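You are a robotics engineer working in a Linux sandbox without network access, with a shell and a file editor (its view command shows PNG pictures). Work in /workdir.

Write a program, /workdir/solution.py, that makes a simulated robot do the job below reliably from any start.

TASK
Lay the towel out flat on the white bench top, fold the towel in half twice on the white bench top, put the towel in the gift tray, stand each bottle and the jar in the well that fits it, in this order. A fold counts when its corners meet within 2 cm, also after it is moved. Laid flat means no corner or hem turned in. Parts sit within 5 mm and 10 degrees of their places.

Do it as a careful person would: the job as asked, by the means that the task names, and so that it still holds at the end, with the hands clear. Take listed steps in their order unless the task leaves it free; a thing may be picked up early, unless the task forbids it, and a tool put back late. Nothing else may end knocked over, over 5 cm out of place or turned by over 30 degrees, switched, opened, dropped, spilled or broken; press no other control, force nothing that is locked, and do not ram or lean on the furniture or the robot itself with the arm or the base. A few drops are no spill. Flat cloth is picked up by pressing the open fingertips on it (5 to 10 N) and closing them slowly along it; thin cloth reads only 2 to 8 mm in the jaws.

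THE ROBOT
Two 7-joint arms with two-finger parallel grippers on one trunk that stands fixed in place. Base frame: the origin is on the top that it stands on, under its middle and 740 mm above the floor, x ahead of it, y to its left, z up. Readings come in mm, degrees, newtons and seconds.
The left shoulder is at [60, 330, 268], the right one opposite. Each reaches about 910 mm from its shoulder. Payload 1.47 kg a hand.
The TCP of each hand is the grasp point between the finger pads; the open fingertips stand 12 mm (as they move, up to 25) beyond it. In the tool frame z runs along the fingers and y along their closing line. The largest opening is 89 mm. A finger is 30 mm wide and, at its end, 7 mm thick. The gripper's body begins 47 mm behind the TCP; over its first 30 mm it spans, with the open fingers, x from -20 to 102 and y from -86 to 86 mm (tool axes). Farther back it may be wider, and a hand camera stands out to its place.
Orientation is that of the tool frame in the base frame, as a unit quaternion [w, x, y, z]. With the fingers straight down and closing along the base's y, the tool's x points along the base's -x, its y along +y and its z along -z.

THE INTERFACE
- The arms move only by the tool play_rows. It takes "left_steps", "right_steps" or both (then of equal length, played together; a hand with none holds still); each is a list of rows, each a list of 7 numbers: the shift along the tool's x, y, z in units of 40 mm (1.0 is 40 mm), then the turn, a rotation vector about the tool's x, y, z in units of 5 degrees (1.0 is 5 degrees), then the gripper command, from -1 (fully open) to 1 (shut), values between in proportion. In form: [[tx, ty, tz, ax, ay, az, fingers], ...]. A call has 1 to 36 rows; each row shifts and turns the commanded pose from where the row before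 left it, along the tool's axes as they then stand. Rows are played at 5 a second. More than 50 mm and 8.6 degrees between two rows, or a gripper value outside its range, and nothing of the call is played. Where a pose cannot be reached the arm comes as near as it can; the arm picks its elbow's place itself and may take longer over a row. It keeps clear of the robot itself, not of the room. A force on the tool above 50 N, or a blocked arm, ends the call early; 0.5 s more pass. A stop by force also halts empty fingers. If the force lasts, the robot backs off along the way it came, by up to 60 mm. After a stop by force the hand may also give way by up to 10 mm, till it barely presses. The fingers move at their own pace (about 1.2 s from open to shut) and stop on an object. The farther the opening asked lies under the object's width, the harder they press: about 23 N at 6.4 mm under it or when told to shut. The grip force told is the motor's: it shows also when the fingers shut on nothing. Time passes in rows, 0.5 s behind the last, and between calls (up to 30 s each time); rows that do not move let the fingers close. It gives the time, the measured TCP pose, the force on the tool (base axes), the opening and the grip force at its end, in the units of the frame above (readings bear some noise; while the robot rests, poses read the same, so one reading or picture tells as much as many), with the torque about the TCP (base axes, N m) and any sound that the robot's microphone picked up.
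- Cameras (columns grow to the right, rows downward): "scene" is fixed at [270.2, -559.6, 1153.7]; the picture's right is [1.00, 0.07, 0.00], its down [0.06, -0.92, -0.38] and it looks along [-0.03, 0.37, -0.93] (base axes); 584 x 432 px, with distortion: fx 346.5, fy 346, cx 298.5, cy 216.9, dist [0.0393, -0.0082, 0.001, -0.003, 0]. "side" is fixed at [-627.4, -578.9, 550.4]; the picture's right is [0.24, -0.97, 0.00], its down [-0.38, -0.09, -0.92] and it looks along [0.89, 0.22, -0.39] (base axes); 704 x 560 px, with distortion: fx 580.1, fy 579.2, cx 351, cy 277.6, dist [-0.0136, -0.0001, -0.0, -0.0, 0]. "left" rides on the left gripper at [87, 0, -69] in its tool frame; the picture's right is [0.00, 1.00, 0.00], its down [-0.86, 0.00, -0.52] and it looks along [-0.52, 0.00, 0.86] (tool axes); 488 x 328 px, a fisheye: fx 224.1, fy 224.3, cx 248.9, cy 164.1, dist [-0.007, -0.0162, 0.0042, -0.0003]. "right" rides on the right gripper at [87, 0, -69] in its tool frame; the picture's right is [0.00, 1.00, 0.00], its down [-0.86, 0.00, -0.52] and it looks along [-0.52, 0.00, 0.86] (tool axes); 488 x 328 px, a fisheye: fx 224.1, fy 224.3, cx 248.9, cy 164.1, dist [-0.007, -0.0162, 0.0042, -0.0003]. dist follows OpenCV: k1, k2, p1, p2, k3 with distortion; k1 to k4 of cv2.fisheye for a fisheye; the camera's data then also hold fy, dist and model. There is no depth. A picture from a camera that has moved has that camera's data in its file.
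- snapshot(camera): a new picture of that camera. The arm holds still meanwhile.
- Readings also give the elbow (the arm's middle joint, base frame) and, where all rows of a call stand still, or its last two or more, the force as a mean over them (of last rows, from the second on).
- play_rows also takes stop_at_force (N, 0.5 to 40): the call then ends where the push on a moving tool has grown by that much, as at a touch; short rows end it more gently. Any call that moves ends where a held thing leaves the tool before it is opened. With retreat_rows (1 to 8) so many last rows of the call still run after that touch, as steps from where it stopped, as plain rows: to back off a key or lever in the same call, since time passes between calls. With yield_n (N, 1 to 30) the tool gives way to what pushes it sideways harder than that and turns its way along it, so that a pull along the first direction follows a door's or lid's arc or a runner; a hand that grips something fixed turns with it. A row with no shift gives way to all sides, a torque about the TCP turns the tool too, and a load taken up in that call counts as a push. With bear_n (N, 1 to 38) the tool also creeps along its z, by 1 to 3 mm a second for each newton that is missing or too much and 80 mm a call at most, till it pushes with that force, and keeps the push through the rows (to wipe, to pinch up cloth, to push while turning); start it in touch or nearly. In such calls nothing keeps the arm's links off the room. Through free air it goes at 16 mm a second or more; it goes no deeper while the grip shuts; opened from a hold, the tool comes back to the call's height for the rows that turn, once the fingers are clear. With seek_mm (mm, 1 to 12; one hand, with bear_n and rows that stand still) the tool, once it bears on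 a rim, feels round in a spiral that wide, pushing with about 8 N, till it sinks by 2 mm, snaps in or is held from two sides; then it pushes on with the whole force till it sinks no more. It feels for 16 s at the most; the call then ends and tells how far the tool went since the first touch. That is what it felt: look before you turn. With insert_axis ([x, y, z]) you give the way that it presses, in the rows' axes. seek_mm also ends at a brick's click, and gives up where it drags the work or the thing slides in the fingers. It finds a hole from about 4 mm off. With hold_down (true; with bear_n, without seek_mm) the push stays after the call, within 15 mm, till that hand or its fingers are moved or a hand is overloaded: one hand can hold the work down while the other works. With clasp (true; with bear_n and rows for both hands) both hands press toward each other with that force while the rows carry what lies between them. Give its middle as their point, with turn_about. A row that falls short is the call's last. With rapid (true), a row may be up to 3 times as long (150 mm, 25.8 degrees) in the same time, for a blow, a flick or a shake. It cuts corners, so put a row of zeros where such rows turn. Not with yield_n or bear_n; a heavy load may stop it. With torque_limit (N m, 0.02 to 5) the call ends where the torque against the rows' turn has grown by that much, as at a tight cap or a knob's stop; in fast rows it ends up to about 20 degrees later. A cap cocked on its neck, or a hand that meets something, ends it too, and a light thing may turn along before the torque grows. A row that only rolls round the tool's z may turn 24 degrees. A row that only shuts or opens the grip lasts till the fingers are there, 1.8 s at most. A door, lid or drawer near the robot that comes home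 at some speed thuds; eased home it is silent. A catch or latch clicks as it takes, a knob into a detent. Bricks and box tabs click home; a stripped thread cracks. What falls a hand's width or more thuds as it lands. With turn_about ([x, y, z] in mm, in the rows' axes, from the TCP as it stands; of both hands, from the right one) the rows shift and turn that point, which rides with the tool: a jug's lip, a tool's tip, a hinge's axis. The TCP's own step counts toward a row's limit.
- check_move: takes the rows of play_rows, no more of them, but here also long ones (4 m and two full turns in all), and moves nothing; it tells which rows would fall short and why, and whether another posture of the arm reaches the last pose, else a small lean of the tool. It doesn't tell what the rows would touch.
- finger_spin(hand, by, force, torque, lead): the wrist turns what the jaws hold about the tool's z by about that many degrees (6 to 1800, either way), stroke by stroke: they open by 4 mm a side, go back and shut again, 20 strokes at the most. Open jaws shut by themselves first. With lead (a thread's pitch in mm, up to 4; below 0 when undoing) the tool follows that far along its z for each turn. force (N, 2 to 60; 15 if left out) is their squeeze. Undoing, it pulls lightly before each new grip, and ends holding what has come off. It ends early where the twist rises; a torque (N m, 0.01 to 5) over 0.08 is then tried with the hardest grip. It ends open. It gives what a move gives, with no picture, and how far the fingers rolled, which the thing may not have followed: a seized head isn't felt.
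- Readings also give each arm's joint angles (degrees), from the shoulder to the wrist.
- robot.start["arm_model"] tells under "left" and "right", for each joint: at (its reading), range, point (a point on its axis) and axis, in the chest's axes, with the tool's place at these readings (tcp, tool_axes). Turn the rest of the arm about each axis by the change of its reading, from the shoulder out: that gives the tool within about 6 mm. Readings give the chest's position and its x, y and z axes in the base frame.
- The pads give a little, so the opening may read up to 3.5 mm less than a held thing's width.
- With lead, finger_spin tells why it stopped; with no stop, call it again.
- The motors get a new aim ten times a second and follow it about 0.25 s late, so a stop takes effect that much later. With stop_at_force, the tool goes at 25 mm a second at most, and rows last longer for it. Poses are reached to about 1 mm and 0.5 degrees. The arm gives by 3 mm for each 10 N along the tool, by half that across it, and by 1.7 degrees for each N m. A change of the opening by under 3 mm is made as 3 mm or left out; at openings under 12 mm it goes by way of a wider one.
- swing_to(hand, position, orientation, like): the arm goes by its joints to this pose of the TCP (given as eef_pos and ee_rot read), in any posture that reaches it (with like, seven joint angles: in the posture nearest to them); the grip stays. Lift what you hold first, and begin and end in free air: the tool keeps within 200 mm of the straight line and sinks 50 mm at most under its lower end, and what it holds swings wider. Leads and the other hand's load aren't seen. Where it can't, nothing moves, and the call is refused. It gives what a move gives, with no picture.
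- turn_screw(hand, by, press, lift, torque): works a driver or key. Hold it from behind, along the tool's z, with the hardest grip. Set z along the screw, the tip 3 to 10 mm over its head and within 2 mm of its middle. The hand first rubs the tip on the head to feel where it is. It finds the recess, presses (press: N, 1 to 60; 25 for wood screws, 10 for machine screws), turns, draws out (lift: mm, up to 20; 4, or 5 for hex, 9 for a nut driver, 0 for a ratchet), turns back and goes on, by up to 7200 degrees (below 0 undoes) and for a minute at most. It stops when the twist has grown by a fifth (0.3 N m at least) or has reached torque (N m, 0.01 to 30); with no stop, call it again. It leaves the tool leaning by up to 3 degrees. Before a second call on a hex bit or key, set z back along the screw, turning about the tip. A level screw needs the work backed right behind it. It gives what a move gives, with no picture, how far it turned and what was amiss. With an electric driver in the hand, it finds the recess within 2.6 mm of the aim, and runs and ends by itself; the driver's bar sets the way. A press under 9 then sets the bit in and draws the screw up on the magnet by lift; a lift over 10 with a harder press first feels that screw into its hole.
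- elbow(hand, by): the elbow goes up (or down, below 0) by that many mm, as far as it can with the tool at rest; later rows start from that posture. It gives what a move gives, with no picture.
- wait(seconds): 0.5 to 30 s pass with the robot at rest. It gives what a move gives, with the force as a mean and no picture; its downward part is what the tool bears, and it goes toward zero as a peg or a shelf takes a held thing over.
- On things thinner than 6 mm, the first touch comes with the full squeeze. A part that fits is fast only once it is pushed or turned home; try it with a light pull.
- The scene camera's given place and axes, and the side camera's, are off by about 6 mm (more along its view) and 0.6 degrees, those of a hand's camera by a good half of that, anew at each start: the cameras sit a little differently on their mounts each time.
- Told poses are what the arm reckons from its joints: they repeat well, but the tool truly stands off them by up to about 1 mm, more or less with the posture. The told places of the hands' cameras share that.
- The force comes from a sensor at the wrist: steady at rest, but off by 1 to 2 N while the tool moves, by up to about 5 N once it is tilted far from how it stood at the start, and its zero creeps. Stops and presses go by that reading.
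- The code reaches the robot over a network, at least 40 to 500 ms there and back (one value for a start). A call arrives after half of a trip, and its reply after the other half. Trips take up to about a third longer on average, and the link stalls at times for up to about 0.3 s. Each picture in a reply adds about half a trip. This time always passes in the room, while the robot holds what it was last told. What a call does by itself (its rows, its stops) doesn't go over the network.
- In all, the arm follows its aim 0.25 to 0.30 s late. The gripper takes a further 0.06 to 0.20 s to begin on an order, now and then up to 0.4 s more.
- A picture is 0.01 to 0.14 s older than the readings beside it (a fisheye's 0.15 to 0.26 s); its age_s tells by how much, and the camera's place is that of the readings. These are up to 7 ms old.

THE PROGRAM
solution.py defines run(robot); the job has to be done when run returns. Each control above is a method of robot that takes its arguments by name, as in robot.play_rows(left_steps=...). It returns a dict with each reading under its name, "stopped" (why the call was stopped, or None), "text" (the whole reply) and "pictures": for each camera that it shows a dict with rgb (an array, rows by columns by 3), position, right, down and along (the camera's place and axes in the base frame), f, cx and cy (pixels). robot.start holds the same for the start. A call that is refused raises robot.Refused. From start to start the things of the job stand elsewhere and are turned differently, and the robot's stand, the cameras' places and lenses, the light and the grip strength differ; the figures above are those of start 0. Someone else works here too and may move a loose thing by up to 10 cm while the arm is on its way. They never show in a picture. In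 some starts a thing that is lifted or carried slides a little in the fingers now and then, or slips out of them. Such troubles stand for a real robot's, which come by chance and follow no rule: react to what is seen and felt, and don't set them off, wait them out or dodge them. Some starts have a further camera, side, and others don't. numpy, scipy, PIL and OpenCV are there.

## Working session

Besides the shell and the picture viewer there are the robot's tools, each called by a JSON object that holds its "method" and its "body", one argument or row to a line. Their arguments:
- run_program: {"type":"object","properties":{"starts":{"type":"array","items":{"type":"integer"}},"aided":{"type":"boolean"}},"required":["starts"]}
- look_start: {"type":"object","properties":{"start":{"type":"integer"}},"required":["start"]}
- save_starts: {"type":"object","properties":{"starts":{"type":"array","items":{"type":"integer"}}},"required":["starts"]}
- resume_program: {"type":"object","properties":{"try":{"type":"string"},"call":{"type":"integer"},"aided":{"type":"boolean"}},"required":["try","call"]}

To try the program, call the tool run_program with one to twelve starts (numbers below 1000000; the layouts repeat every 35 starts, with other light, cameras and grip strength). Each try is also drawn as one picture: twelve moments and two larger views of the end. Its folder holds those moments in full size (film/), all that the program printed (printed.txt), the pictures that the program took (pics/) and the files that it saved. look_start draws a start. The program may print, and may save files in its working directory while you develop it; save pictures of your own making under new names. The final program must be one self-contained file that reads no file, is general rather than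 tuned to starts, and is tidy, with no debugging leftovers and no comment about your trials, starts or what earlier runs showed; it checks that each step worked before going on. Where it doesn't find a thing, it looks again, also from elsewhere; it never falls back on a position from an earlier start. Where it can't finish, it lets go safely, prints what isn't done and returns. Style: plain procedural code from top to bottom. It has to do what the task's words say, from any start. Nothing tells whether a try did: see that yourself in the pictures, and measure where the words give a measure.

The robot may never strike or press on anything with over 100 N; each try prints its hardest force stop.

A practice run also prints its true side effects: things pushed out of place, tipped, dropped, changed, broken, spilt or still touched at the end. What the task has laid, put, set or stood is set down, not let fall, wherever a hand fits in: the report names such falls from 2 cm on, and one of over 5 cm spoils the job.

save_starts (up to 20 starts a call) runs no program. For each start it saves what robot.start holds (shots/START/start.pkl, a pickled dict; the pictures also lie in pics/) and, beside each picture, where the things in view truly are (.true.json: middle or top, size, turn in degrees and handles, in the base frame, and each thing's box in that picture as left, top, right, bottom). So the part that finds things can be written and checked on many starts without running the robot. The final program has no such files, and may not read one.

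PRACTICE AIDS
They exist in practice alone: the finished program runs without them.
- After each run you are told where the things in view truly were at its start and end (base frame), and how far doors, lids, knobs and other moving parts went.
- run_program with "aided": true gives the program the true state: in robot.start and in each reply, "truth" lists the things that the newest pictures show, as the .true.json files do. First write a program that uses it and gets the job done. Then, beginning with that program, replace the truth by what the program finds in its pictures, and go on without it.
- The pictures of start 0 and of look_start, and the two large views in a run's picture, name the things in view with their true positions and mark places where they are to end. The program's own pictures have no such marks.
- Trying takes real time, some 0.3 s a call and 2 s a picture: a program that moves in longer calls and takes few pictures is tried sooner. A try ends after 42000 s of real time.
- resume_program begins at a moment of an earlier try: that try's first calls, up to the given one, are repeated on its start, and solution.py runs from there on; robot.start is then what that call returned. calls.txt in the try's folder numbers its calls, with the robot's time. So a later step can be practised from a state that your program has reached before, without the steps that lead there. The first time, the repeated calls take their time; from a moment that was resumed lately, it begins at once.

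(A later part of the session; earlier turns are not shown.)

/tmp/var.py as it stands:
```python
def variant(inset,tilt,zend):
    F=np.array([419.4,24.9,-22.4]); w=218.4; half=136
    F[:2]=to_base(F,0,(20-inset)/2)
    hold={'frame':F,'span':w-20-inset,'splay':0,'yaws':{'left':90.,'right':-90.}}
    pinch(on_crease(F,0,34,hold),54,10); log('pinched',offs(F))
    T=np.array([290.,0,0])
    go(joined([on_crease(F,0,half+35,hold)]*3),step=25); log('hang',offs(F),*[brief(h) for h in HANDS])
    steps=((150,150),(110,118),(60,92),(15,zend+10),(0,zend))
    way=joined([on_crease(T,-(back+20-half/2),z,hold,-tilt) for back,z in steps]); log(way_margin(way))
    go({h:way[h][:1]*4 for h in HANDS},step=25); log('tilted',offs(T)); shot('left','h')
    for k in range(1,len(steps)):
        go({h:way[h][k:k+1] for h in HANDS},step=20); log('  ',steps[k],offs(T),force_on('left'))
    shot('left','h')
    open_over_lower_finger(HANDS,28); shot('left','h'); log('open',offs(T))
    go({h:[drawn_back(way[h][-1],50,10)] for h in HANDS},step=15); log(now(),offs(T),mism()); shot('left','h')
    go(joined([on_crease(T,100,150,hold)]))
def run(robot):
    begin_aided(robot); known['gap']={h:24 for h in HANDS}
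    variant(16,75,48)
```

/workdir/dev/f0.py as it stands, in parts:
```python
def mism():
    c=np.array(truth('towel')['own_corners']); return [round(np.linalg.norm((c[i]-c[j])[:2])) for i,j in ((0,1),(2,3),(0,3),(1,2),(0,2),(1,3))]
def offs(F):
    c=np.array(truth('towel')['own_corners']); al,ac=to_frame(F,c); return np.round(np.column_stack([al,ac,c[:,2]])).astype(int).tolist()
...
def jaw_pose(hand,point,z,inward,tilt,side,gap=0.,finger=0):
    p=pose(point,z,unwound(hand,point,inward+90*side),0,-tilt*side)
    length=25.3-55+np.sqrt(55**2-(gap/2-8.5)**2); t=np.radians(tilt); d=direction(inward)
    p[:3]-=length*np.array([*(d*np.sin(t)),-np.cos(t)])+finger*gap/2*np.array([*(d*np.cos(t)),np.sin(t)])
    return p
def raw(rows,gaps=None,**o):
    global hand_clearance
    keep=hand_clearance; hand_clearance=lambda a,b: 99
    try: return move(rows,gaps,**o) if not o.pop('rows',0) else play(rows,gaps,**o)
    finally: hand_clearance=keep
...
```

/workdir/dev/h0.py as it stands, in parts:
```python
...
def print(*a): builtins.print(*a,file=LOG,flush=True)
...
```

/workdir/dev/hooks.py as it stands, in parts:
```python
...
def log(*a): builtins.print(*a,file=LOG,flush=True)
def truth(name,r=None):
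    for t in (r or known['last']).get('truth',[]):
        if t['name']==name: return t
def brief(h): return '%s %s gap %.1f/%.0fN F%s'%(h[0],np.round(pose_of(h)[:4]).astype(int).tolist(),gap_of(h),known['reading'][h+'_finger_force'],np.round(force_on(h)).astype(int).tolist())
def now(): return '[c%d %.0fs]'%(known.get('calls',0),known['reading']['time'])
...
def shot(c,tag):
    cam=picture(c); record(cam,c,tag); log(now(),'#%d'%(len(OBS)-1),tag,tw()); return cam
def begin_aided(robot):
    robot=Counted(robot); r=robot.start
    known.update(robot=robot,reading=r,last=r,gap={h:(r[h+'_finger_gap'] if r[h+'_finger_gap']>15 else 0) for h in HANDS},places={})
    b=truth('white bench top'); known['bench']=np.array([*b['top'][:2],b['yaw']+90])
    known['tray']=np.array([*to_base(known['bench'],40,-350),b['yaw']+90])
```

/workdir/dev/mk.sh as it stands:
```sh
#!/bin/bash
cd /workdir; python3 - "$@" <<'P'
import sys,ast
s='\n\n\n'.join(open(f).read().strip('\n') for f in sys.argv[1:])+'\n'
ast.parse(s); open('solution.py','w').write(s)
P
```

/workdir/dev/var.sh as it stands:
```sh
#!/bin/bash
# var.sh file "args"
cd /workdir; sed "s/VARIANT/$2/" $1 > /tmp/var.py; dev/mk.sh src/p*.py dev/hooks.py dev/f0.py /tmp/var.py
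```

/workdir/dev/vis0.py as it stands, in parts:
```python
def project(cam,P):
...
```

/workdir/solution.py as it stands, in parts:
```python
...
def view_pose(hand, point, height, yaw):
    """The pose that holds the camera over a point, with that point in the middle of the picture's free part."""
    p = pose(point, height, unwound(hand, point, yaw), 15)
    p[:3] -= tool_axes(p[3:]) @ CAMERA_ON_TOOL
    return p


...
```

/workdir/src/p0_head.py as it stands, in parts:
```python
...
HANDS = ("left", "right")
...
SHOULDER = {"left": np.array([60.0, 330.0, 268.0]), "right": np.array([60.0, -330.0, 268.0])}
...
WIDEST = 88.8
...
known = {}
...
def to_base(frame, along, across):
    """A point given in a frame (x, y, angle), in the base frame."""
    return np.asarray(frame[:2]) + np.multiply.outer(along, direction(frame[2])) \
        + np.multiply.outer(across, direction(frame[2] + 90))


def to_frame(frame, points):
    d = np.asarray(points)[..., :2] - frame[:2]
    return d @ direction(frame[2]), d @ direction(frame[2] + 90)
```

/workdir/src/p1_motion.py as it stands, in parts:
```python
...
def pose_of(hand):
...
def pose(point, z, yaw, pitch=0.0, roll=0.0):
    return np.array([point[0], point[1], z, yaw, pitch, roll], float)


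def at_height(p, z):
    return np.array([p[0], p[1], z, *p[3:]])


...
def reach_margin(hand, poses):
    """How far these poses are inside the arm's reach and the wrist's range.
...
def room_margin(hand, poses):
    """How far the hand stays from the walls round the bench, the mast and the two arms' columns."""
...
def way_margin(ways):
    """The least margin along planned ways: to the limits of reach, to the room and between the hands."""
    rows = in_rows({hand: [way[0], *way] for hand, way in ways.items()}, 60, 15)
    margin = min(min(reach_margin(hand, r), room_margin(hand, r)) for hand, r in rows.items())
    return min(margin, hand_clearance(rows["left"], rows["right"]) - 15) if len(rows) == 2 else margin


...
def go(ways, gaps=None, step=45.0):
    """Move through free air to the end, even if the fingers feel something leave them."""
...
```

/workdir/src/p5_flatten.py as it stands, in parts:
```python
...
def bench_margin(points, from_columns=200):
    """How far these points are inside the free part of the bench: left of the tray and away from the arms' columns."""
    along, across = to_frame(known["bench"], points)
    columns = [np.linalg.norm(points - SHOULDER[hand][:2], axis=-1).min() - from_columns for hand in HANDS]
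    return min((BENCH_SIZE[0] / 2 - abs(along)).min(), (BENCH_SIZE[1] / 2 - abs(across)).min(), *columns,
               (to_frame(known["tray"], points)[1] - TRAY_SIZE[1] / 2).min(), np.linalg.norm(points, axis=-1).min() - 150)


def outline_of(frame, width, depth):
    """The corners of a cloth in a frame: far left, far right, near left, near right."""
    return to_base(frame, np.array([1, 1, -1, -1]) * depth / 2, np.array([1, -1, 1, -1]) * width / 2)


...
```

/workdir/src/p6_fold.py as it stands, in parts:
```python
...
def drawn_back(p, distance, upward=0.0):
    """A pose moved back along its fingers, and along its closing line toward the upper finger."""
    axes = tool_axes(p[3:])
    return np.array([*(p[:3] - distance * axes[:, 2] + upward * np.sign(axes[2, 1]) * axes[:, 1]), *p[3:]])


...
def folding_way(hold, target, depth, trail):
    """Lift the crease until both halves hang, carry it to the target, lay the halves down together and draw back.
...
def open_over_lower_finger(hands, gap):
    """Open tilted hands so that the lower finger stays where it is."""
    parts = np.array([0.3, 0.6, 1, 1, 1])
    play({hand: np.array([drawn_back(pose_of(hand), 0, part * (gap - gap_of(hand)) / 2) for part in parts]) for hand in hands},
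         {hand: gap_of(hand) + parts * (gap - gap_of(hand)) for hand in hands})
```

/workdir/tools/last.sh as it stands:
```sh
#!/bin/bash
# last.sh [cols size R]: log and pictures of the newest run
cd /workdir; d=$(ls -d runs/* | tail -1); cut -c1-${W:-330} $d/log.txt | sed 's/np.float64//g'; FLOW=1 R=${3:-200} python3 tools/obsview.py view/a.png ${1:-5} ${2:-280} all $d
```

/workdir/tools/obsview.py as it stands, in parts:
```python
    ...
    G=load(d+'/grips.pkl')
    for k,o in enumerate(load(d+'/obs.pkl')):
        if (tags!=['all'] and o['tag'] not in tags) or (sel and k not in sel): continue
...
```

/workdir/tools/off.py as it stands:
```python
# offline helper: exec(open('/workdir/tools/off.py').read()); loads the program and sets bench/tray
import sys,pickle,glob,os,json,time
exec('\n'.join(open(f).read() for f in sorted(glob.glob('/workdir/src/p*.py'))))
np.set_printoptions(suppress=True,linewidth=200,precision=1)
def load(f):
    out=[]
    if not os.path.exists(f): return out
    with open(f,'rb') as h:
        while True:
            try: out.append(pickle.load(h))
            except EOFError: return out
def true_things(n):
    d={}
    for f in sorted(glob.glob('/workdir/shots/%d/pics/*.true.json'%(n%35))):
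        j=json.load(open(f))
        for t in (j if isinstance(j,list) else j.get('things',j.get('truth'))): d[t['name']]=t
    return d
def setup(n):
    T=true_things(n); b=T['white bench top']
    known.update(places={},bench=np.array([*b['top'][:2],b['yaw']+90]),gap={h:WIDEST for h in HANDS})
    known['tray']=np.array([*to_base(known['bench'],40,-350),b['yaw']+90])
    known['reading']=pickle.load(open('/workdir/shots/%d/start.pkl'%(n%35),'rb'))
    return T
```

{"method": "resume_program", "body": {
  "try": "012_start27",
  "call": 45,
  "aided": true
}}

```text
start 27: the program ran to its end; ended at 198 s after 31 calls; force stops 0; side effects: gt towel is still touched; picture: runs/036_start27/film.png
truly, at the start (base frame, mm): towel middle [295.0, -22.0, 19.0], its own corners [[291.0, -91.0, 3.0], [386.0, -9.0, 3.0], [184.0, 122.0, 3.0], [232.0, -136.0, 14.0]], 36% lying open; white bench top top [320.0, -250.0, 0.0], turned -90.0 degrees; tray top [328.0, -600.0, 5.0], turned -90.0 degrees; round conditioner bottle middle [305.0, -801.0, 44.0], turned -13.0 degrees; small shampoo bottle middle [417.0, -817.0, 51.0], turned -90.0 degrees; small mask jar middle [84.0, -781.0, 23.0], turned -1.0 degrees
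truly, at the end (base frame, mm): towel middle [315.0, 69.0, 20.0], its own corners [[263.0, 286.0, 7.0], [255.0, 282.0, 11.0], [282.0, -149.0, 8.0], [272.0, -145.0, 3.0]], 45% lying open; white bench top top [320.0, -250.0, 0.0], turned -90.0 degrees; tray top [328.0, -600.0, 5.0], turned -90.0 degrees; round conditioner bottle middle [305.0, -801.0, 44.0], turned -13.0 degrees; small shampoo bottle middle [417.0, -817.0, 51.0], turned -90.0 degrees; small mask jar middle [84.0, -781.0, 23.0], turned -1.0 degrees; gift tray middle [360.0, -600.0, 13.0], turned -90.0 degrees
```

```bash
cd /workdir && tools/last.sh 4 380 260
```

```text
[c2 135s] #0 look area 0.98 True ([[587, 209, 3], [318, 218, 3], [314, -219, 3], [585, -214, 8]], 0.98, 9.0)
[ 449.4   -3.  -180.9] 426.05742490494697 {'frame': array([449.4,  -3. ,  -0.9]), 'span': (386.05742490494697), 'splay': 0, 'yaws': {'left': (90.00000000000001), 'right': (-90.0)}, 'margin': (104.99999999999996)} margin 41
[c7 155s]  pinch True l [453, 191, 50, 89] gap 4.4/25N F[0, 0, 0] r [447, -196, 50, -91] gap 6.1/5N F[0, 0, 0]
[[-66, 220, 7], [-73, 216, 12], [-70, -217, 8], [-71, -212, 3]] l [394, 273, 36, 90] gap 4.4/25N F[-1, 0, 0] r [392, -113, 34, -90] gap 6.1/5N F[1, 0, 0]
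[c11 167s] [[-66, 220, 7], [-73, 216, 12], [-70, -217, 8], [-71, -212, 3]] [8, 5, 432, 433, 437, 428]
[c13 171s] #1 look area 0.50 True ([[264, 300, 7], [257, 296, 12], [260, -137, 8], [259, -132, 3]], 0.51, 31.0)
[c15 177s] [[264, 300, 7], [257, 296, 12], [260, -137, 8], [259, -132, 3]]
[ 330. -140.] [ 393.1 -115. ]
[c17 186s] l [411, -114, 39, 90] gap 41.6/0N F[0, 0, 0]
[c18 186s] #2 h ([[264, 300, 7], [257, 296, 12], [260, -137, 8], [259, -132, 3]], 0.51, 31.0)
in [[264, 300, 7], [257, 296, 12], [257, -135, 8], [256, -131, 3]] l [373, -115, 38, 90] gap 41.6/0N F[0, 0, 0]
[c20 189s] #3 h ([[264, 300, 7], [257, 296, 12], [257, -135, 8], [256, -131, 3]], 0.5, 33.0)
[c21 189s] #4 h ([[264, 300, 7], [257, 296, 12], [257, -135, 8], [256, -131, 3]], 0.5, 32.0)
[c22 192s] shut [[264, 300, 7], [257, 296, 12], [260, -139, 10], [253, -130, 3]] l [387, -116, 27, 90] gap 12.7/23N F[0, 0, 1]
[c23 192s] #5 h ([[264, 300, 7], [257, 296, 12], [260, -139, 10], [253, -130, 3]], 0.51, 31.0)
[c24 192s] #6 h ([[264, 300, 7], [257, 296, 12], [260, -139, 10], [253, -130, 3]], 0.51, 31.0)
[c25 194s] up [[264, 300, 7], [257, 296, 12], [260, -139, 10], [252, -129, 3]] l [378, -115, 60, 90] gap 12.7/23N F[0, 0, 0]
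[c26 194s] #7 h ([[264, 300, 7], [257, 296, 12], [260, -139, 10], [252, -129, 3]], 0.5, 54.0)
[c27 196s] up [[262, 295, 7], [255, 291, 12], [267, -143, 8], [258, -135, 3]] l [371, -114, 85, 90] gap 12.7/24N F[0, 0, -1]
[c28 196s] #8 h ([[262, 295, 7], [255, 291, 12], [267, -143, 8], [258, -135, 3]], 0.48, 80.0)
[c29 198s] up [[263, 286, 7], [255, 282, 11], [282, -149, 8], [272, -145, 3]] l [361, -116, 110, 90] gap 12.7/23N F[0, 0, 0]
[c30 198s] #9 h ([[263, 286, 7], [255, 282, 11], [282, -149, 8], [272, -145, 3]], 0.45, 105.0)
[c31 198s] #10 h ([[263, 286, 7], [255, 282, 11], [282, -149, 8], [272, -145, 3]], 0.45, 105.0)
```

View /workdir/view/a.png

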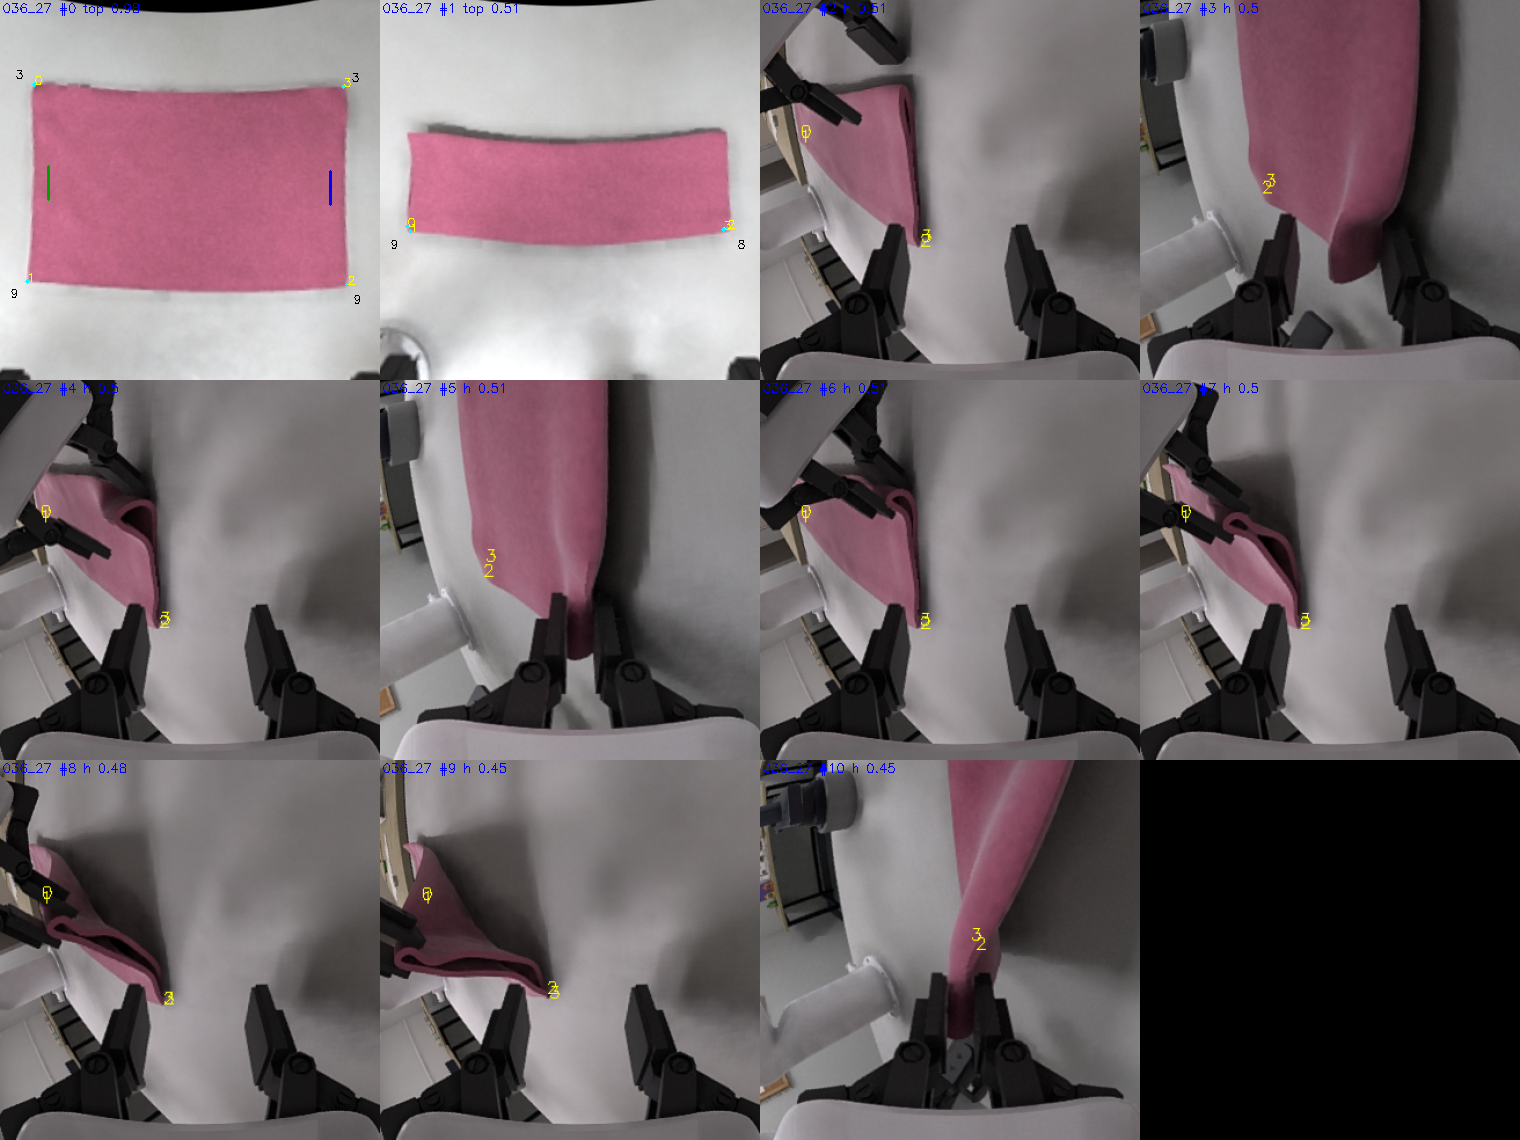

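```bash
cd /workdir && sed -n '66,78p' runs/036_start27/calls.txt | cut -c1-120
cat > dev/e20.py <<'E'
def variant(tilt,g,depth,endtilt,lead):
    F=np.array([0,0,0.]); known['gap']={'left':0,'right':50}; h='right'
    x,y=313.,-142.; z=38-g/2*np.sin(np.radians(tilt))-6
    K=lambda dy,z,g,tilt=tilt,f=-1,x=x: jaw_pose(h,np.array([x,y+dy]),z,90,tilt,-1,g,f)
    log(raw({h:[K(-30,z,g)]},{h:g},step=20)); shot(h,'h')
    log(raw({h:[K(depth,z,g)]},step=10),brief(h),offs(F)); shot(h,'h')
    gs=np.r_[np.linspace(g,0,8)[1:],0,0]; lag=np.r_[g,gs[:-1]]
    log(raw({h:np.array([K(depth,z+(g-q)*0.15,max(q,8)) for q in lag])},{h:gs},rows=1),brief(h),offs(F)); shot(h,'h')
    p=pose_of('left'); log(raw({'left':np.tile(p,(4,1))},{'left':[20,30,30,30]},rows=1))
    log(raw({'left':[drawn_back(p,50),drawn_back(p,60)+[0,60,60,0,0,0]]},step=25),now(),brief(h),offs(F)); shot(h,'h')
    go({'left':[at_height(pose_of('left'),250),view_pose('left',np.array([330.,230]),400,0)]},{'left':WIDEST})
    x=324.
    go({h:[K(depth-10,45,8,30,0,x),K(depth-60,70,8,30,0,x),K(depth-110,70,8,30,0,x)]},step=25); log(now(),'dragged',offs(F)); shot(h,'h'); shot('left','h')
    c=np.array(truth('towel')['own_corners']); far=c[:2,1].mean(); x=c[:2,0].mean()+66; y=far
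    M=lambda back,z,t: K(-25-back,z,8,-t,0,x)
    go({h:[M(330,100,-10),M(230,190,0),M(170,185,0),M(100,125,10)]},step=25); log(now(),'over',offs(F)); shot(h,'h'); shot('left','h')
    c=np.array(truth('towel')['own_corners']); y=c[:2,1].mean()
    go({h:[M(45,65,endtilt),M(15,35,endtilt),M(lead,22,endtilt)]},step=15); log(now(),'down',offs(F),brief(h)); shot(h,'h'); shot('left','h')
    open_over_lower_finger([h],24); log(offs(F))
    go({h:[drawn_back(pose_of(h),25,-12),drawn_back(pose_of(h),70,-12)]},step=12); log(now(),offs(F),mism()); shot(h,'h'); shot('left','h')
def run(robot):
    begin_aided(robot)
    variant(VARIANT)
E
dev/var.sh dev/e20.py "55,50,24,40,0"
```

```text
66 189.3 s snapshot
67 192.2 s play_rows
68 192.4 s snapshot
69 192.8 s snapshot
70 194.4 s play_rows
71 194.7 s snapshot
72 195.9 s play_rows
73 196.2 s snapshot
74 197.5 s play_rows
75 197.7 s snapshot
76 198.1 s snapshot
```

{"method": "resume_program", "body": {
  "try": "036_start27",
  "call": 72,
  "aided": true
}}

```text
start 27: the program crashed; ended at 200 s after 4 calls; force stops 0; side effects: gt towel is still touched; picture: runs/037_start27/film.png
truly, at the start (base frame, mm): towel middle [295.0, -22.0, 19.0], its own corners [[291.0, -91.0, 3.0], [386.0, -9.0, 3.0], [184.0, 122.0, 3.0], [232.0, -136.0, 14.0]], 36% lying open; white bench top top [320.0, -250.0, 0.0], turned -90.0 degrees; tray top [328.0, -600.0, 5.0], turned -90.0 degrees; round conditioner bottle middle [305.0, -801.0, 44.0], turned -13.0 degrees; small shampoo bottle middle [417.0, -817.0, 51.0], turned -90.0 degrees; small mask jar middle [84.0, -781.0, 23.0], turned -1.0 degrees
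truly, at the end (base frame, mm): towel middle [314.0, 77.0, 14.0], its own corners [[262.0, 295.0, 7.0], [255.0, 291.0, 12.0], [268.0, -140.0, 5.0], [262.0, -135.0, 3.0]], 48% lying open; white bench top top [320.0, -250.0, 0.0], turned -90.0 degrees; tray top [328.0, -600.0, 5.0], turned -90.0 degrees; round conditioner bottle middle [305.0, -801.0, 44.0], turned -13.0 degrees; small shampoo bottle middle [417.0, -817.0, 51.0], turned -90.0 degrees; small mask jar middle [84.0, -781.0, 23.0], turned -1.0 degrees
Traceback (most recent call last):
  File "solution.py", line 994, in run
    variant(55,50,24,40,0)
    ~~~~~~~^^^^^^^^^^^^^^^
  File "solution.py", line 979, in variant
    log(raw({h:np.array([K(depth,z+(g-q)*0.15,max(q,8)) for q in lag])},{h:gs},rows=1),brief(h),offs(F)); shot(h,'h')
        ~~~^^^^^^^^^^^^^^^^^^^^^^^^^^^^^^^^^^^^^^^^^^^^^^^^^^^^^^^^^^^^^^^^^^^^^^^^^^^
TypeError: raw() got multiple values for argument 'rows'
```

```bash
cd /workdir && tools/last.sh 4 380 260 | grep -v '^\[c.*#'
```

```text
None
None r [313, -123, 45, 0] gap 49.6/0N F[0, -1, 0] [[262, 295, 7], [255, 291, 12], [268, -140, 5], [262, -135, 3]]
```

View /workdir/view/a.png

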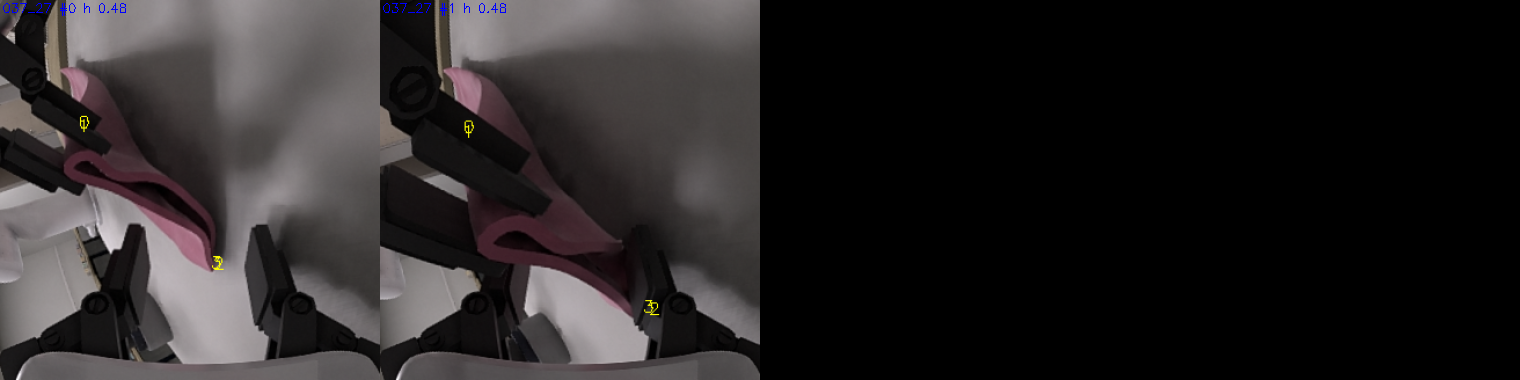

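```bash
cd /workdir && sed -i 's/def raw(rows,gaps=None,\*\*o):/def raw(ways,gaps=None,**o):/; s/try: return move(rows,gaps,\*\*o) if not o.pop(.rows.,0) else play(rows,gaps,\*\*o)/try: return (play if o.pop("rows",0) else move)(ways,gaps,**o)/' dev/f0.py && grep -n -A4 'def raw' dev/f0.py
cat > tools/vplane.py <<'E'
# vplane.py rundir x0 y0 heading idx... : pictures resampled on a vertical plane (grid 20 mm)
exec(open('/workdir/tools/off.py').read())
d=sys.argv[1]; x0,y0,a=map(float,sys.argv[2:5]); O=load(d+'/obs.pkl'); tiles=[]
for k in map(int,sys.argv[5:]):
    cam=O[k]['cam']; s,z=np.meshgrid(np.arange(-90,90,.5),np.arange(130,-10,-.5))
    P=np.dstack([x0+s*np.cos(np.radians(a)),y0+s*np.sin(np.radians(a)),z]); uv=project(cam,P).astype(np.float32)
    im=cv2.remap(cam['rgb'],uv[...,0],uv[...,1],cv2.INTER_CUBIC); im=np.clip(im*1.5,0,255).astype(np.uint8)
    for v in range(0,130,20): im[int((130-v)*2),::4]=(0,255,0); cv2.putText(im,str(v),(0,int((130-v)*2)),0,.35,(0,255,0))
    for v in range(-80,90,20): im[::4,int((v+90)*2)]=(0,255,0); cv2.putText(im,str(v),(int((v+90)*2),275),0,.35,(0,255,0))
    tiles.append(im)
cv2.imwrite('/workdir/view/a.png',np.hstack(tiles)[...,::-1])
E
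python3 tools/vplane.py runs/036_start27 320 -141 0 2 6 8 9
```

```text
19:def raw(ways,gaps=None,**o):
20-    global hand_clearance
21-    keep=hand_clearance; hand_clearance=lambda a,b: 99
22-    try: return (play if o.pop("rows",0) else move)(ways,gaps,**o)
23-    finally: hand_clearance=keep
```

View /workdir/view/a.png

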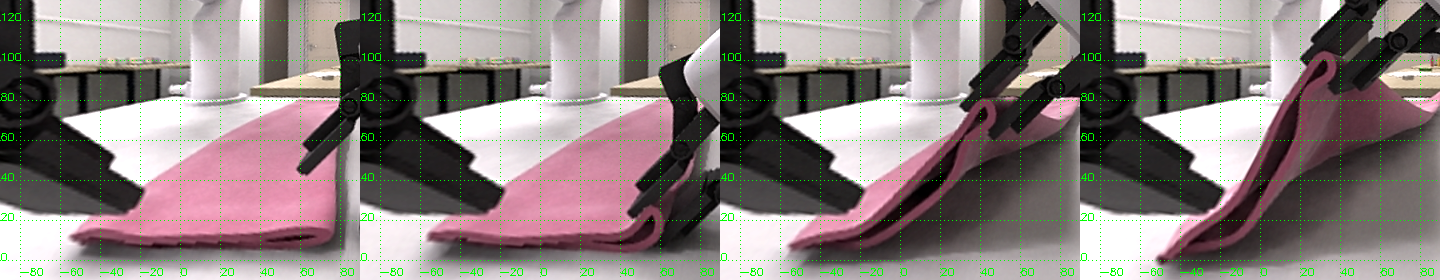

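```bash
cd /workdir && cat > /tmp/b.py <<'E'
exec(open('/workdir/tools/off.py').read())
T=setup(0); am=known['reading']['arm_model']
for h in HANDS:
    print(h,{k:v for k,v in am[h].items() if k!='joints'} if isinstance(am[h],dict) else '')
    for j in (am[h]['joints'] if isinstance(am[h],dict) and 'joints' in am[h] else []): print('  ',j)
for n in range(35):
    T=setup(n); tr=known['tray']; s='%2d tray %s '%(n,np.int32(tr))
    for k in ('small shampoo bottle','round conditioner bottle','small mask jar'):
        if k in T:
            c=np.array(T[k].get('centre')); a,b=to_frame(tr,c); s+=' | %4d %4d r%3d'%(a,b,np.linalg.norm(c[:2]-SHOULDER['right'][:2]))
        else: s+=' | ?'
    print(s)
E
python3 /tmp/b.py
```

```text
left {'at': [24.59, 9.86, 16.95, 97.6, -3.03, 72.86, -137.83], 'range': [[-175.0, 175.0], [-116.0, 118.0], [-175.0, 175.0], [-3.0, 181.0], [-175.0, 175.0], [-95.0, 178.0], [-175.0, 175.0]], 'point': [[60.0, 330.0, 0.0], [60.0, 330.0, 0.0], [105.6, 309.1, 288.7], [144.3, 274.6, 280.1], [406.5, 42.5, 253.8], [406.5, 42.5, 253.8], [463.0, -8.6, 157.0]], 'axis': [[0.0, 0.0, -1.0], [0.4161, 0.9093, 0.0], [-0.1558, 0.0713, -0.9852], [0.6592, 0.7503, -0.0499], [-0.7086, 0.642, 0.2927], [0.6716, 0.7409, 0.0005], [-0.0019, 0.001, 1.0]], 'slides': [False, False, False, False, False, False, False], 'tcp': [463.2, -8.8, 7.2], 'tool_axes': [[-1.0, 0.0004, -0.0019], [0.0004, 1.0, -0.001], [0.0019, -0.001, -1.0]]}
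right {'at': [-86.78, -15.27, -1.78, 115.85, -0.48, 79.42, 91.63], 'range': [[-175.0, 175.0], [-116.0, 118.0], [-175.0, 175.0], [-3.0, 181.0], [-175.0, 175.0], [-95.0, 178.0], [-175.0, 175.0]], 'point': [[60.0, -330.0, 0.0], [60.0, -330.0, 0.0], [55.7, -252.9, 282.7], [56.9, -303.6, 296.5], [66.0, -654.4, 309.8], [66.0, -654.4, 309.8], [68.1, -730.3, 212.8]], 'axis': [[0.0, 0.0, 1.0], [0.9984, 0.0562, 0.0], [-0.0148, 0.263, 0.9647], [0.9996, 0.0263, 0.0082], [0.0273, -0.9826, -0.1837], [0.9996, 0.0278, -0.0001], [-0.0001, 0.0001, -1.0]], 'slides': [False, False, False, False, False, False, False], 'tcp': [68.1, -730.3, 63.0], 'tool_axes': [[-1.0, 0.0006, 0.0001], [0.0006, 1.0, 0.0001], [-0.0001, 0.0001, -1.0]]}
 0 tray [ 360 -400    0]  | -302 -114 r184 | -138 -176 r294 |  -19 -205 r393
 1 tray [ 360 -400    0]  |  -89 -200 r342 |   81 -179 r455 | -292 -119 r189
 2 tray [ 310 -550    0]  | -268 -103 r323 |  -79 -155 r412 | -173 -244 r470
 3 tray [ 360 -400    0]  | -116 -214 r338 |  120 -243 r523 | -284 -143 r213
 4 tray [ 360 -200    0]  |  216  -85 r517 |   66 -250 r385 | -278  -26 r106
 5 tray [ 360 -200    0]  |   34 -231 r348 |   69 -157 r369 |  -87 -196 r222
 6 tray [ 360 -200    0]  |  -50 -154 r251 |  195 -205 r500 | -305   23 r154
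 7 tray [ 360 -300    0]  | -159 -183 r208 |  -59 -219 r306 |  102 -164 r423
 8 tray [ 360 -200    0]  |   66 -223 r377 | -144 -157 r158 |  -30 -187 r275
 9 tray [ 607 -382   45]  |   11 -192 r715 |  -80 -212 r691 | -269 -137 r568
10 tray [ 360 -200    0]  |  -71 -193 r237 |   51 -177 r354 | -159 -212 r163
11 tray [ 360 -300    0]  | -194 -188 r190 |  -27 -204 r323 | -158 -260 r270
12 tray [ 360 -200    0]  |  147 -184 r450 |  -27 -228 r290 |   59 -196 r365
13 tray [ 360 -150    0]  |  101 -150 r402 |   23 -184 r323 |  -50 -187 r250
14 tray [ 360 -400    0]  |   37 -170 r413 | -293  -82 r152 | -127 -216 r334
15 tray [ 360 -250    0]  |  -84 -244 r271 |  137 -180 r448 | -120 -171 r201
16 tray [ 360 -600    0]  |  -94 -214 r526 |  113 -196 r622 | -270 -112 r383
17 tray [ 360 -200    0]  |  -24 -247 r299 |  -53 -165 r249 | -144 -211 r175
18 tray [ 360 -600    0]  |  -89 -237 r549 |   18 -219 r583 | -179 -182 r467
19 tray [ 360 -200    0]  |  -72 -154 r229 |   39 -203 r346 | -181 -188 r132
20 tray [ 360 -400    0]  | -234 -189 r267 |  167 -176 r527 |  -43 -227 r392
21 tray [ 260 -500    0]  | -252  -63 r238 |   92 -241 r504 |   14 -209 r435
22 tray [ 360 -200    0]  |  100 -236 r413 | -148 -194 r164 |  -72 -193 r236
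23 tray [ 360 -600    0]  |  199 -155 r655 | -266 -128 r399 | -255  -37 r310
24 tray [ 360 -300    0]  |  -23 -234 r344 |  111 -173 r435 | -211 -193 r185
25 tray [ 360 -150    0]  | -190 -171 r110 | -128 -147 r175 |    7 -187 r307
26 tray [ 260 -500    0]  |  -25 -216 r423 |   98 -155 r440 | -194 -185 r355
27 tray [ 360 -600    0]  |   57 -217 r603 |  -55 -201 r530 | -276 -181 r451
28 tray [ 360 -600    0]  | -295 -132 r402 |  -38 -175 r516 | -217 -152 r430
29 tray [ 360 -400    0]  | -265 -141 r213 |  -64 -152 r324 | -172 -165 r267
30 tray [ 360 -300    0]  | -107 -173 r240 |   11 -196 r352 | -229 -164 r151
31 tray [ 360 -300    0]  |   81 -150 r399 |  -15 -171 r317 | -120 -225 r265
32 tray [ 360 -400    0]  | -233 -174 r253 |  -83 -250 r386 |   38 -240 r458
33 tray [ 360 -300    0]  |  181 -170 r500 |   81 -153 r400 | -106 -194 r254
34 tray [ 537 -311   45]  |  102 -178 r677 |  -76 -196 r589 | -295  -74 r402
```

```bash
cd /workdir && cat > dev/e20.py <<'E'
def variant(rho,tilt,g,depth,endtilt,lead):
    F=np.array([0,0,0.]); known['gap']={'left':0,'right':50}; h='right'
    go({'left':[pose_of('left')+[-2,0,18,0,0,0]]},step=15); shot(h,'h')
    x,y=318.,-143.
    G=pose((x,y+depth),58,0,rho,tilt); n=np.array([-np.sin(np.radians(rho)),0,np.cos(np.radians(rho)),0,0,0])
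    log(raw({h:[drawn_back(G+6*n,70)]},{h:g},step=30)); shot(h,'h')
    log(raw({h:[G+6*n]},step=12),brief(h),offs(F)); shot(h,'h')
    gs=np.r_[np.linspace(g,0,8)[1:],0,0]
    log(raw({h:np.array([G+6*n]*len(gs))},{h:gs},rows=1),now(),brief(h),offs(F),known['reading']['right_joint angles']); shot(h,'h')
    p=pose_of('left'); log(raw({'left':np.tile(p,(4,1))},{'left':[20,30,30,30]},rows=1))
    log(raw({'left':[drawn_back(p,45),drawn_back(p,55)+[0,60,60,0,0,0]]},step=25),now(),brief(h),offs(F)); shot(h,'h')
    go({'left':[at_height(pose_of('left'),250),view_pose('left',np.array([330.,230]),400,0)]},{'left':WIDEST})
    K=lambda dy,z,g,tilt=tilt,f=-1,x=x: jaw_pose(h,np.array([x,y+dy]),z,90,tilt,-1,g,f)
    x=324.
    go({h:[K(-10,55,8,30,0,x),K(-50,70,8,30,0,x),K(-100,70,8,30,0,x)]},step=25); log(now(),'dragged',offs(F)); shot(h,'h'); shot('left','h')
    c=np.array(truth('towel')['own_corners']); far=c[:2,1].mean(); x=c[:2,0].mean()+66; y=far
    M=lambda back,z,t: K(-25-back,z,8,-t,0,x)
    go({h:[M(330,100,-10),M(230,190,0),M(170,185,0),M(100,125,10)]},step=25); log(now(),'over',offs(F)); shot(h,'h'); shot('left','h')
    c=np.array(truth('towel')['own_corners']); y=c[:2,1].mean()
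    go({h:[M(45,65,endtilt),M(15,35,endtilt),M(lead,22,endtilt)]},step=15); log(now(),'down',offs(F),brief(h)); shot(h,'h'); shot('left','h')
    open_over_lower_finger([h],24); log(offs(F))
    go({h:[drawn_back(pose_of(h),25,-12),drawn_back(pose_of(h),70,-12)]},step=12); log(now(),offs(F),mism()); shot(h,'h'); shot('left','h')
def run(robot):
    begin_aided(robot)
    variant(VARIANT)
E
dev/var.sh dev/e20.py "45,45,66,4,40,0"
```

```text
(no output)
```

{"method": "resume_program", "body": {
  "try": "036_start27",
  "call": 74,
  "aided": true
}}

```text
start 27: the program crashed; ended at 205 s after 7 calls; force stops 0; side effects: gt towel is still touched; picture: runs/038_start27/film.png
truly, at the start (base frame, mm): towel middle [295.0, -22.0, 19.0], its own corners [[291.0, -91.0, 3.0], [386.0, -9.0, 3.0], [184.0, 122.0, 3.0], [232.0, -136.0, 14.0]], 36% lying open; white bench top top [320.0, -250.0, 0.0], turned -90.0 degrees; tray top [328.0, -600.0, 5.0], turned -90.0 degrees; round conditioner bottle middle [305.0, -801.0, 44.0], turned -13.0 degrees; small shampoo bottle middle [417.0, -817.0, 51.0], turned -90.0 degrees; small mask jar middle [84.0, -781.0, 23.0], turned -1.0 degrees
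truly, at the end (base frame, mm): towel middle [317.0, 62.0, 25.0], its own corners [[264.0, 277.0, 7.0], [256.0, 273.0, 11.0], [307.0, -151.0, 12.0], [300.0, -149.0, 3.0]], 43% lying open; white bench top top [320.0, -250.0, 0.0], turned -90.0 degrees; tray top [328.0, -600.0, 5.0], turned -90.0 degrees; round conditioner bottle middle [305.0, -801.0, 44.0], turned -13.0 degrees; small shampoo bottle middle [417.0, -817.0, 51.0], turned -90.0 degrees; small mask jar middle [84.0, -781.0, 23.0], turned -1.0 degrees; gift tray middle [360.0, -600.0, 13.0], turned -90.0 degrees
Traceback (most recent call last):
  File "solution.py", line 996, in run
    variant(45,45,66,4,40,0)
    ~~~~~~~^^^^^^^^^^^^^^^^^
  File "solution.py", line 980, in variant
    log(raw({h:np.array([G+6*n]*len(gs))},{h:gs},rows=1),now(),brief(h),offs(F),known['reading']['right_joint angles']); shot(h,'h')
        ~~~^^^^^^^^^^^^^^^^^^^^^^^^^^^^^^^^^^^^^^^^^^^^^
  File "solution.py", line 951, in raw
    try: return (play if o.pop("rows",0) else move)(ways,gaps,**o)
                ~~~~~~~~~~~~~~~~~~~~~~~~~~~~~~~~~~~^^^^^^^^^^^^^^^
  File "solution.py", line 200, in play
    known["reading"] = known["robot"].play_rows(**steps, **options)
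                       ~~~~~~~~~~~~~~~~~~~~~~~~^^^^^^^^^^^^^^^^^^^^
  File "solution.py", line 893, in g
    known['calls']=known.get('calls',0)+1; out=f(**k); known['last']=out
                                               ~^^^^^
Refused: row 1 steps farther than a row can; nothing moved
```

```bash
cd /workdir && tools/last.sh 5 300 260 | grep -v '^\[c[0-9]* [0-9]*s\] #'
```

```text
   SHORT [c3 199s] right hand out of reach, approached as far as the arm can: row 4 (row 4: the arm would meet the robot's body; short by 10.0 mm and 6.0 degrees)
a pose was out of reach
   SHORT [c5 203s] right hand out of reach, approached as far as the arm can: row 1 (row 1: the arm would meet the robot's body; short by 12.0 mm and 3.0 degrees)
a pose was out of reach r [302, -206, 78, 0] gap 65.5/0N F[-1, -1, -1] [[264, 277, 7], [256, 273, 11], [307, -151, 12], [300, -149, 3]]
```

View /workdir/view/a.png

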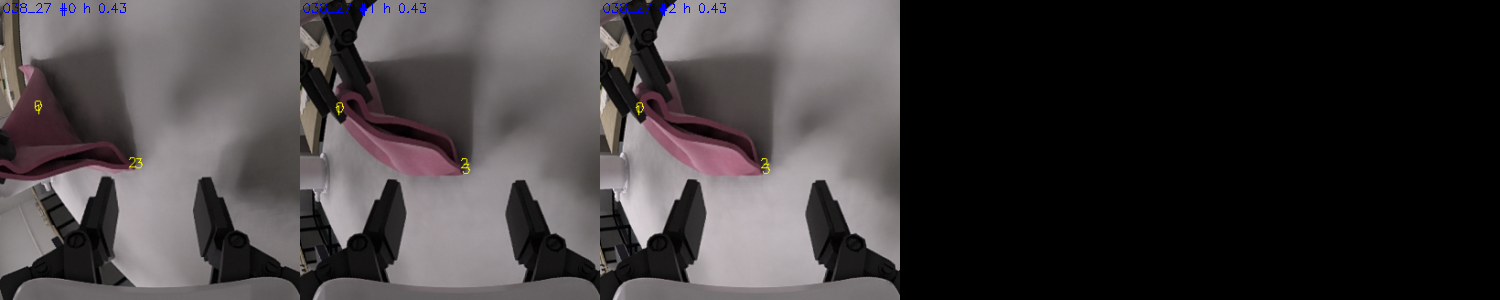

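```bash
cd /workdir && python3 tools/vplane.py runs/038_start27 320 -146 0 0 2
cat > /tmp/t3.py <<'E'
exec(open('/workdir/tools/off.py').read())
def placed(F,ps):
    ps=np.atleast_2d(np.array(ps,float)); out=ps.copy(); out[:,:2]=to_base(F,ps[:,0],ps[:,1]); out[:,3]+=F[2]; return out
def m(h,ps): return min(reach_margin(h,ps),room_margin(h,ps))
helper=np.array([[90,25,40,90,0,45],[30,25,115,90,0,45],[80,85,200,90,0,45]])
G=pose((0,0),60,0,45,45); taker=np.array([drawn_back(G,45),G])
def flip(L=432): return np.array([[0,0,90,0,0,30],[0,L/2,215,0,0,0],[0,L,45,0,0,-40],[0,L+35,85,0,0,-40]])
for n in (16,0,7,15,4,13,2,21,9,34):
    setup(n); res=[]
    for x,y,a in itertools.product(range(260,481,20),range(-160,301,20),range(-45,46,10)):
        T=np.array([x,y,a],float); E=np.array([*to_base(T,0,-216),a])
        m0=min(bench_margin(outline_of(T,437,136),110)-15,bench_margin(outline_of(T,437,216),110))
        if m0<0: continue
        m1,m2=m('left',placed(E,helper)),m('right',placed(E,taker))-30
        if min(m1,m2)<0: continue
        best=(-99,0)
        for d in range(0,261,20):
            D=np.array([*to_base(E,0,-d),a]); P=np.array([*to_base(D,0,324),a])
            best=max(best,(min(m('right',placed(D,flip())),bench_margin(outline_of(P,218,136),110)-10,40)-d/50,d))
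        hold={'frame':T,'span':392,'splay':0,'yaws':{'left':90.,'right':-90.}}
        m4=way_margin(folding_way(hold,T,272,-1))
        res.append((round(min(m0,m1,m2,best[0],m4)),x,y,a,best[1],np.int32([m0,m1,m2,best[0],m4]).tolist()))
    res.sort(reverse=True); print(n,np.int32(known['bench']),sum(r[0]>10 for r in res),res[:3])
E
python3 /tmp/t3.py
```

```text
16 [ 320 -250    0] 6 [(16, 300, -20, 25, 200, [21, 20, 138, 36, 16]), (15, 320, 0, 25, 200, [50, 14, 152, 36, 18]), (14, 340, 100, 15, 220, [18, 14, 55, 35, 16])]
0 [320 -50   0] 6 [(16, 300, -20, 25, 200, [21, 20, 138, 36, 16]), (15, 320, 0, 25, 200, [50, 14, 152, 36, 18]), (14, 340, 100, 15, 220, [18, 14, 55, 35, 16])]
7 [320  50   0] 3 [(14, 340, 100, 15, 220, [18, 14, 55, 35, 16]), (14, 340, 80, 15, 200, [26, 14, 74, 36, 17]), (11, 340, 60, 15, 160, [13, 10, 84, 36, 18])]
15 [320 100   0] 0 [(7, 340, 120, 15, 220, [12, 14, 38, 22, 6]), (4, 340, 100, 15, 200, [3, 14, 55, 21, 16]), (2, 360, 100, 5, 220, [8, 5, 1, 7, 50])]
4 [320 150   0] 0 [(-8, 340, 160, 15, 240, [9, 14, 7, -7, -4])]
13 [320 200   0] 0 []
2 [ 270 -200    0] 1 [(14, 260, -40, 15, 220, [24, 13, 39, 35, 18]), (10, 280, -20, 15, 200, [51, 12, 54, 36, 10]), (5, 280, -20, 25, 220, [9, 8, 119, 35, 4])]
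21 [ 220 -150    0] 0 []
9 [ 332 -163   45] 1 [(11, 260, -40, 15, 220, [24, 13, 39, 35, 10]), (0, 260, -60, 15, 220, [8, 0, 51, 35, 22]), (-3, 300, -40, 25, 180, [7, 8, 139, 36, -3])]
34 [262 -92  45] 1 [(11, 260, -40, 15, 220, [24, 13, 39, 35, 11]), (0, 260, -60, 15, 200, [8, 0, 51, 35, 22]), (-3, 300, -40, 25, 180, [7, 8, 139, 36, -2])]
```

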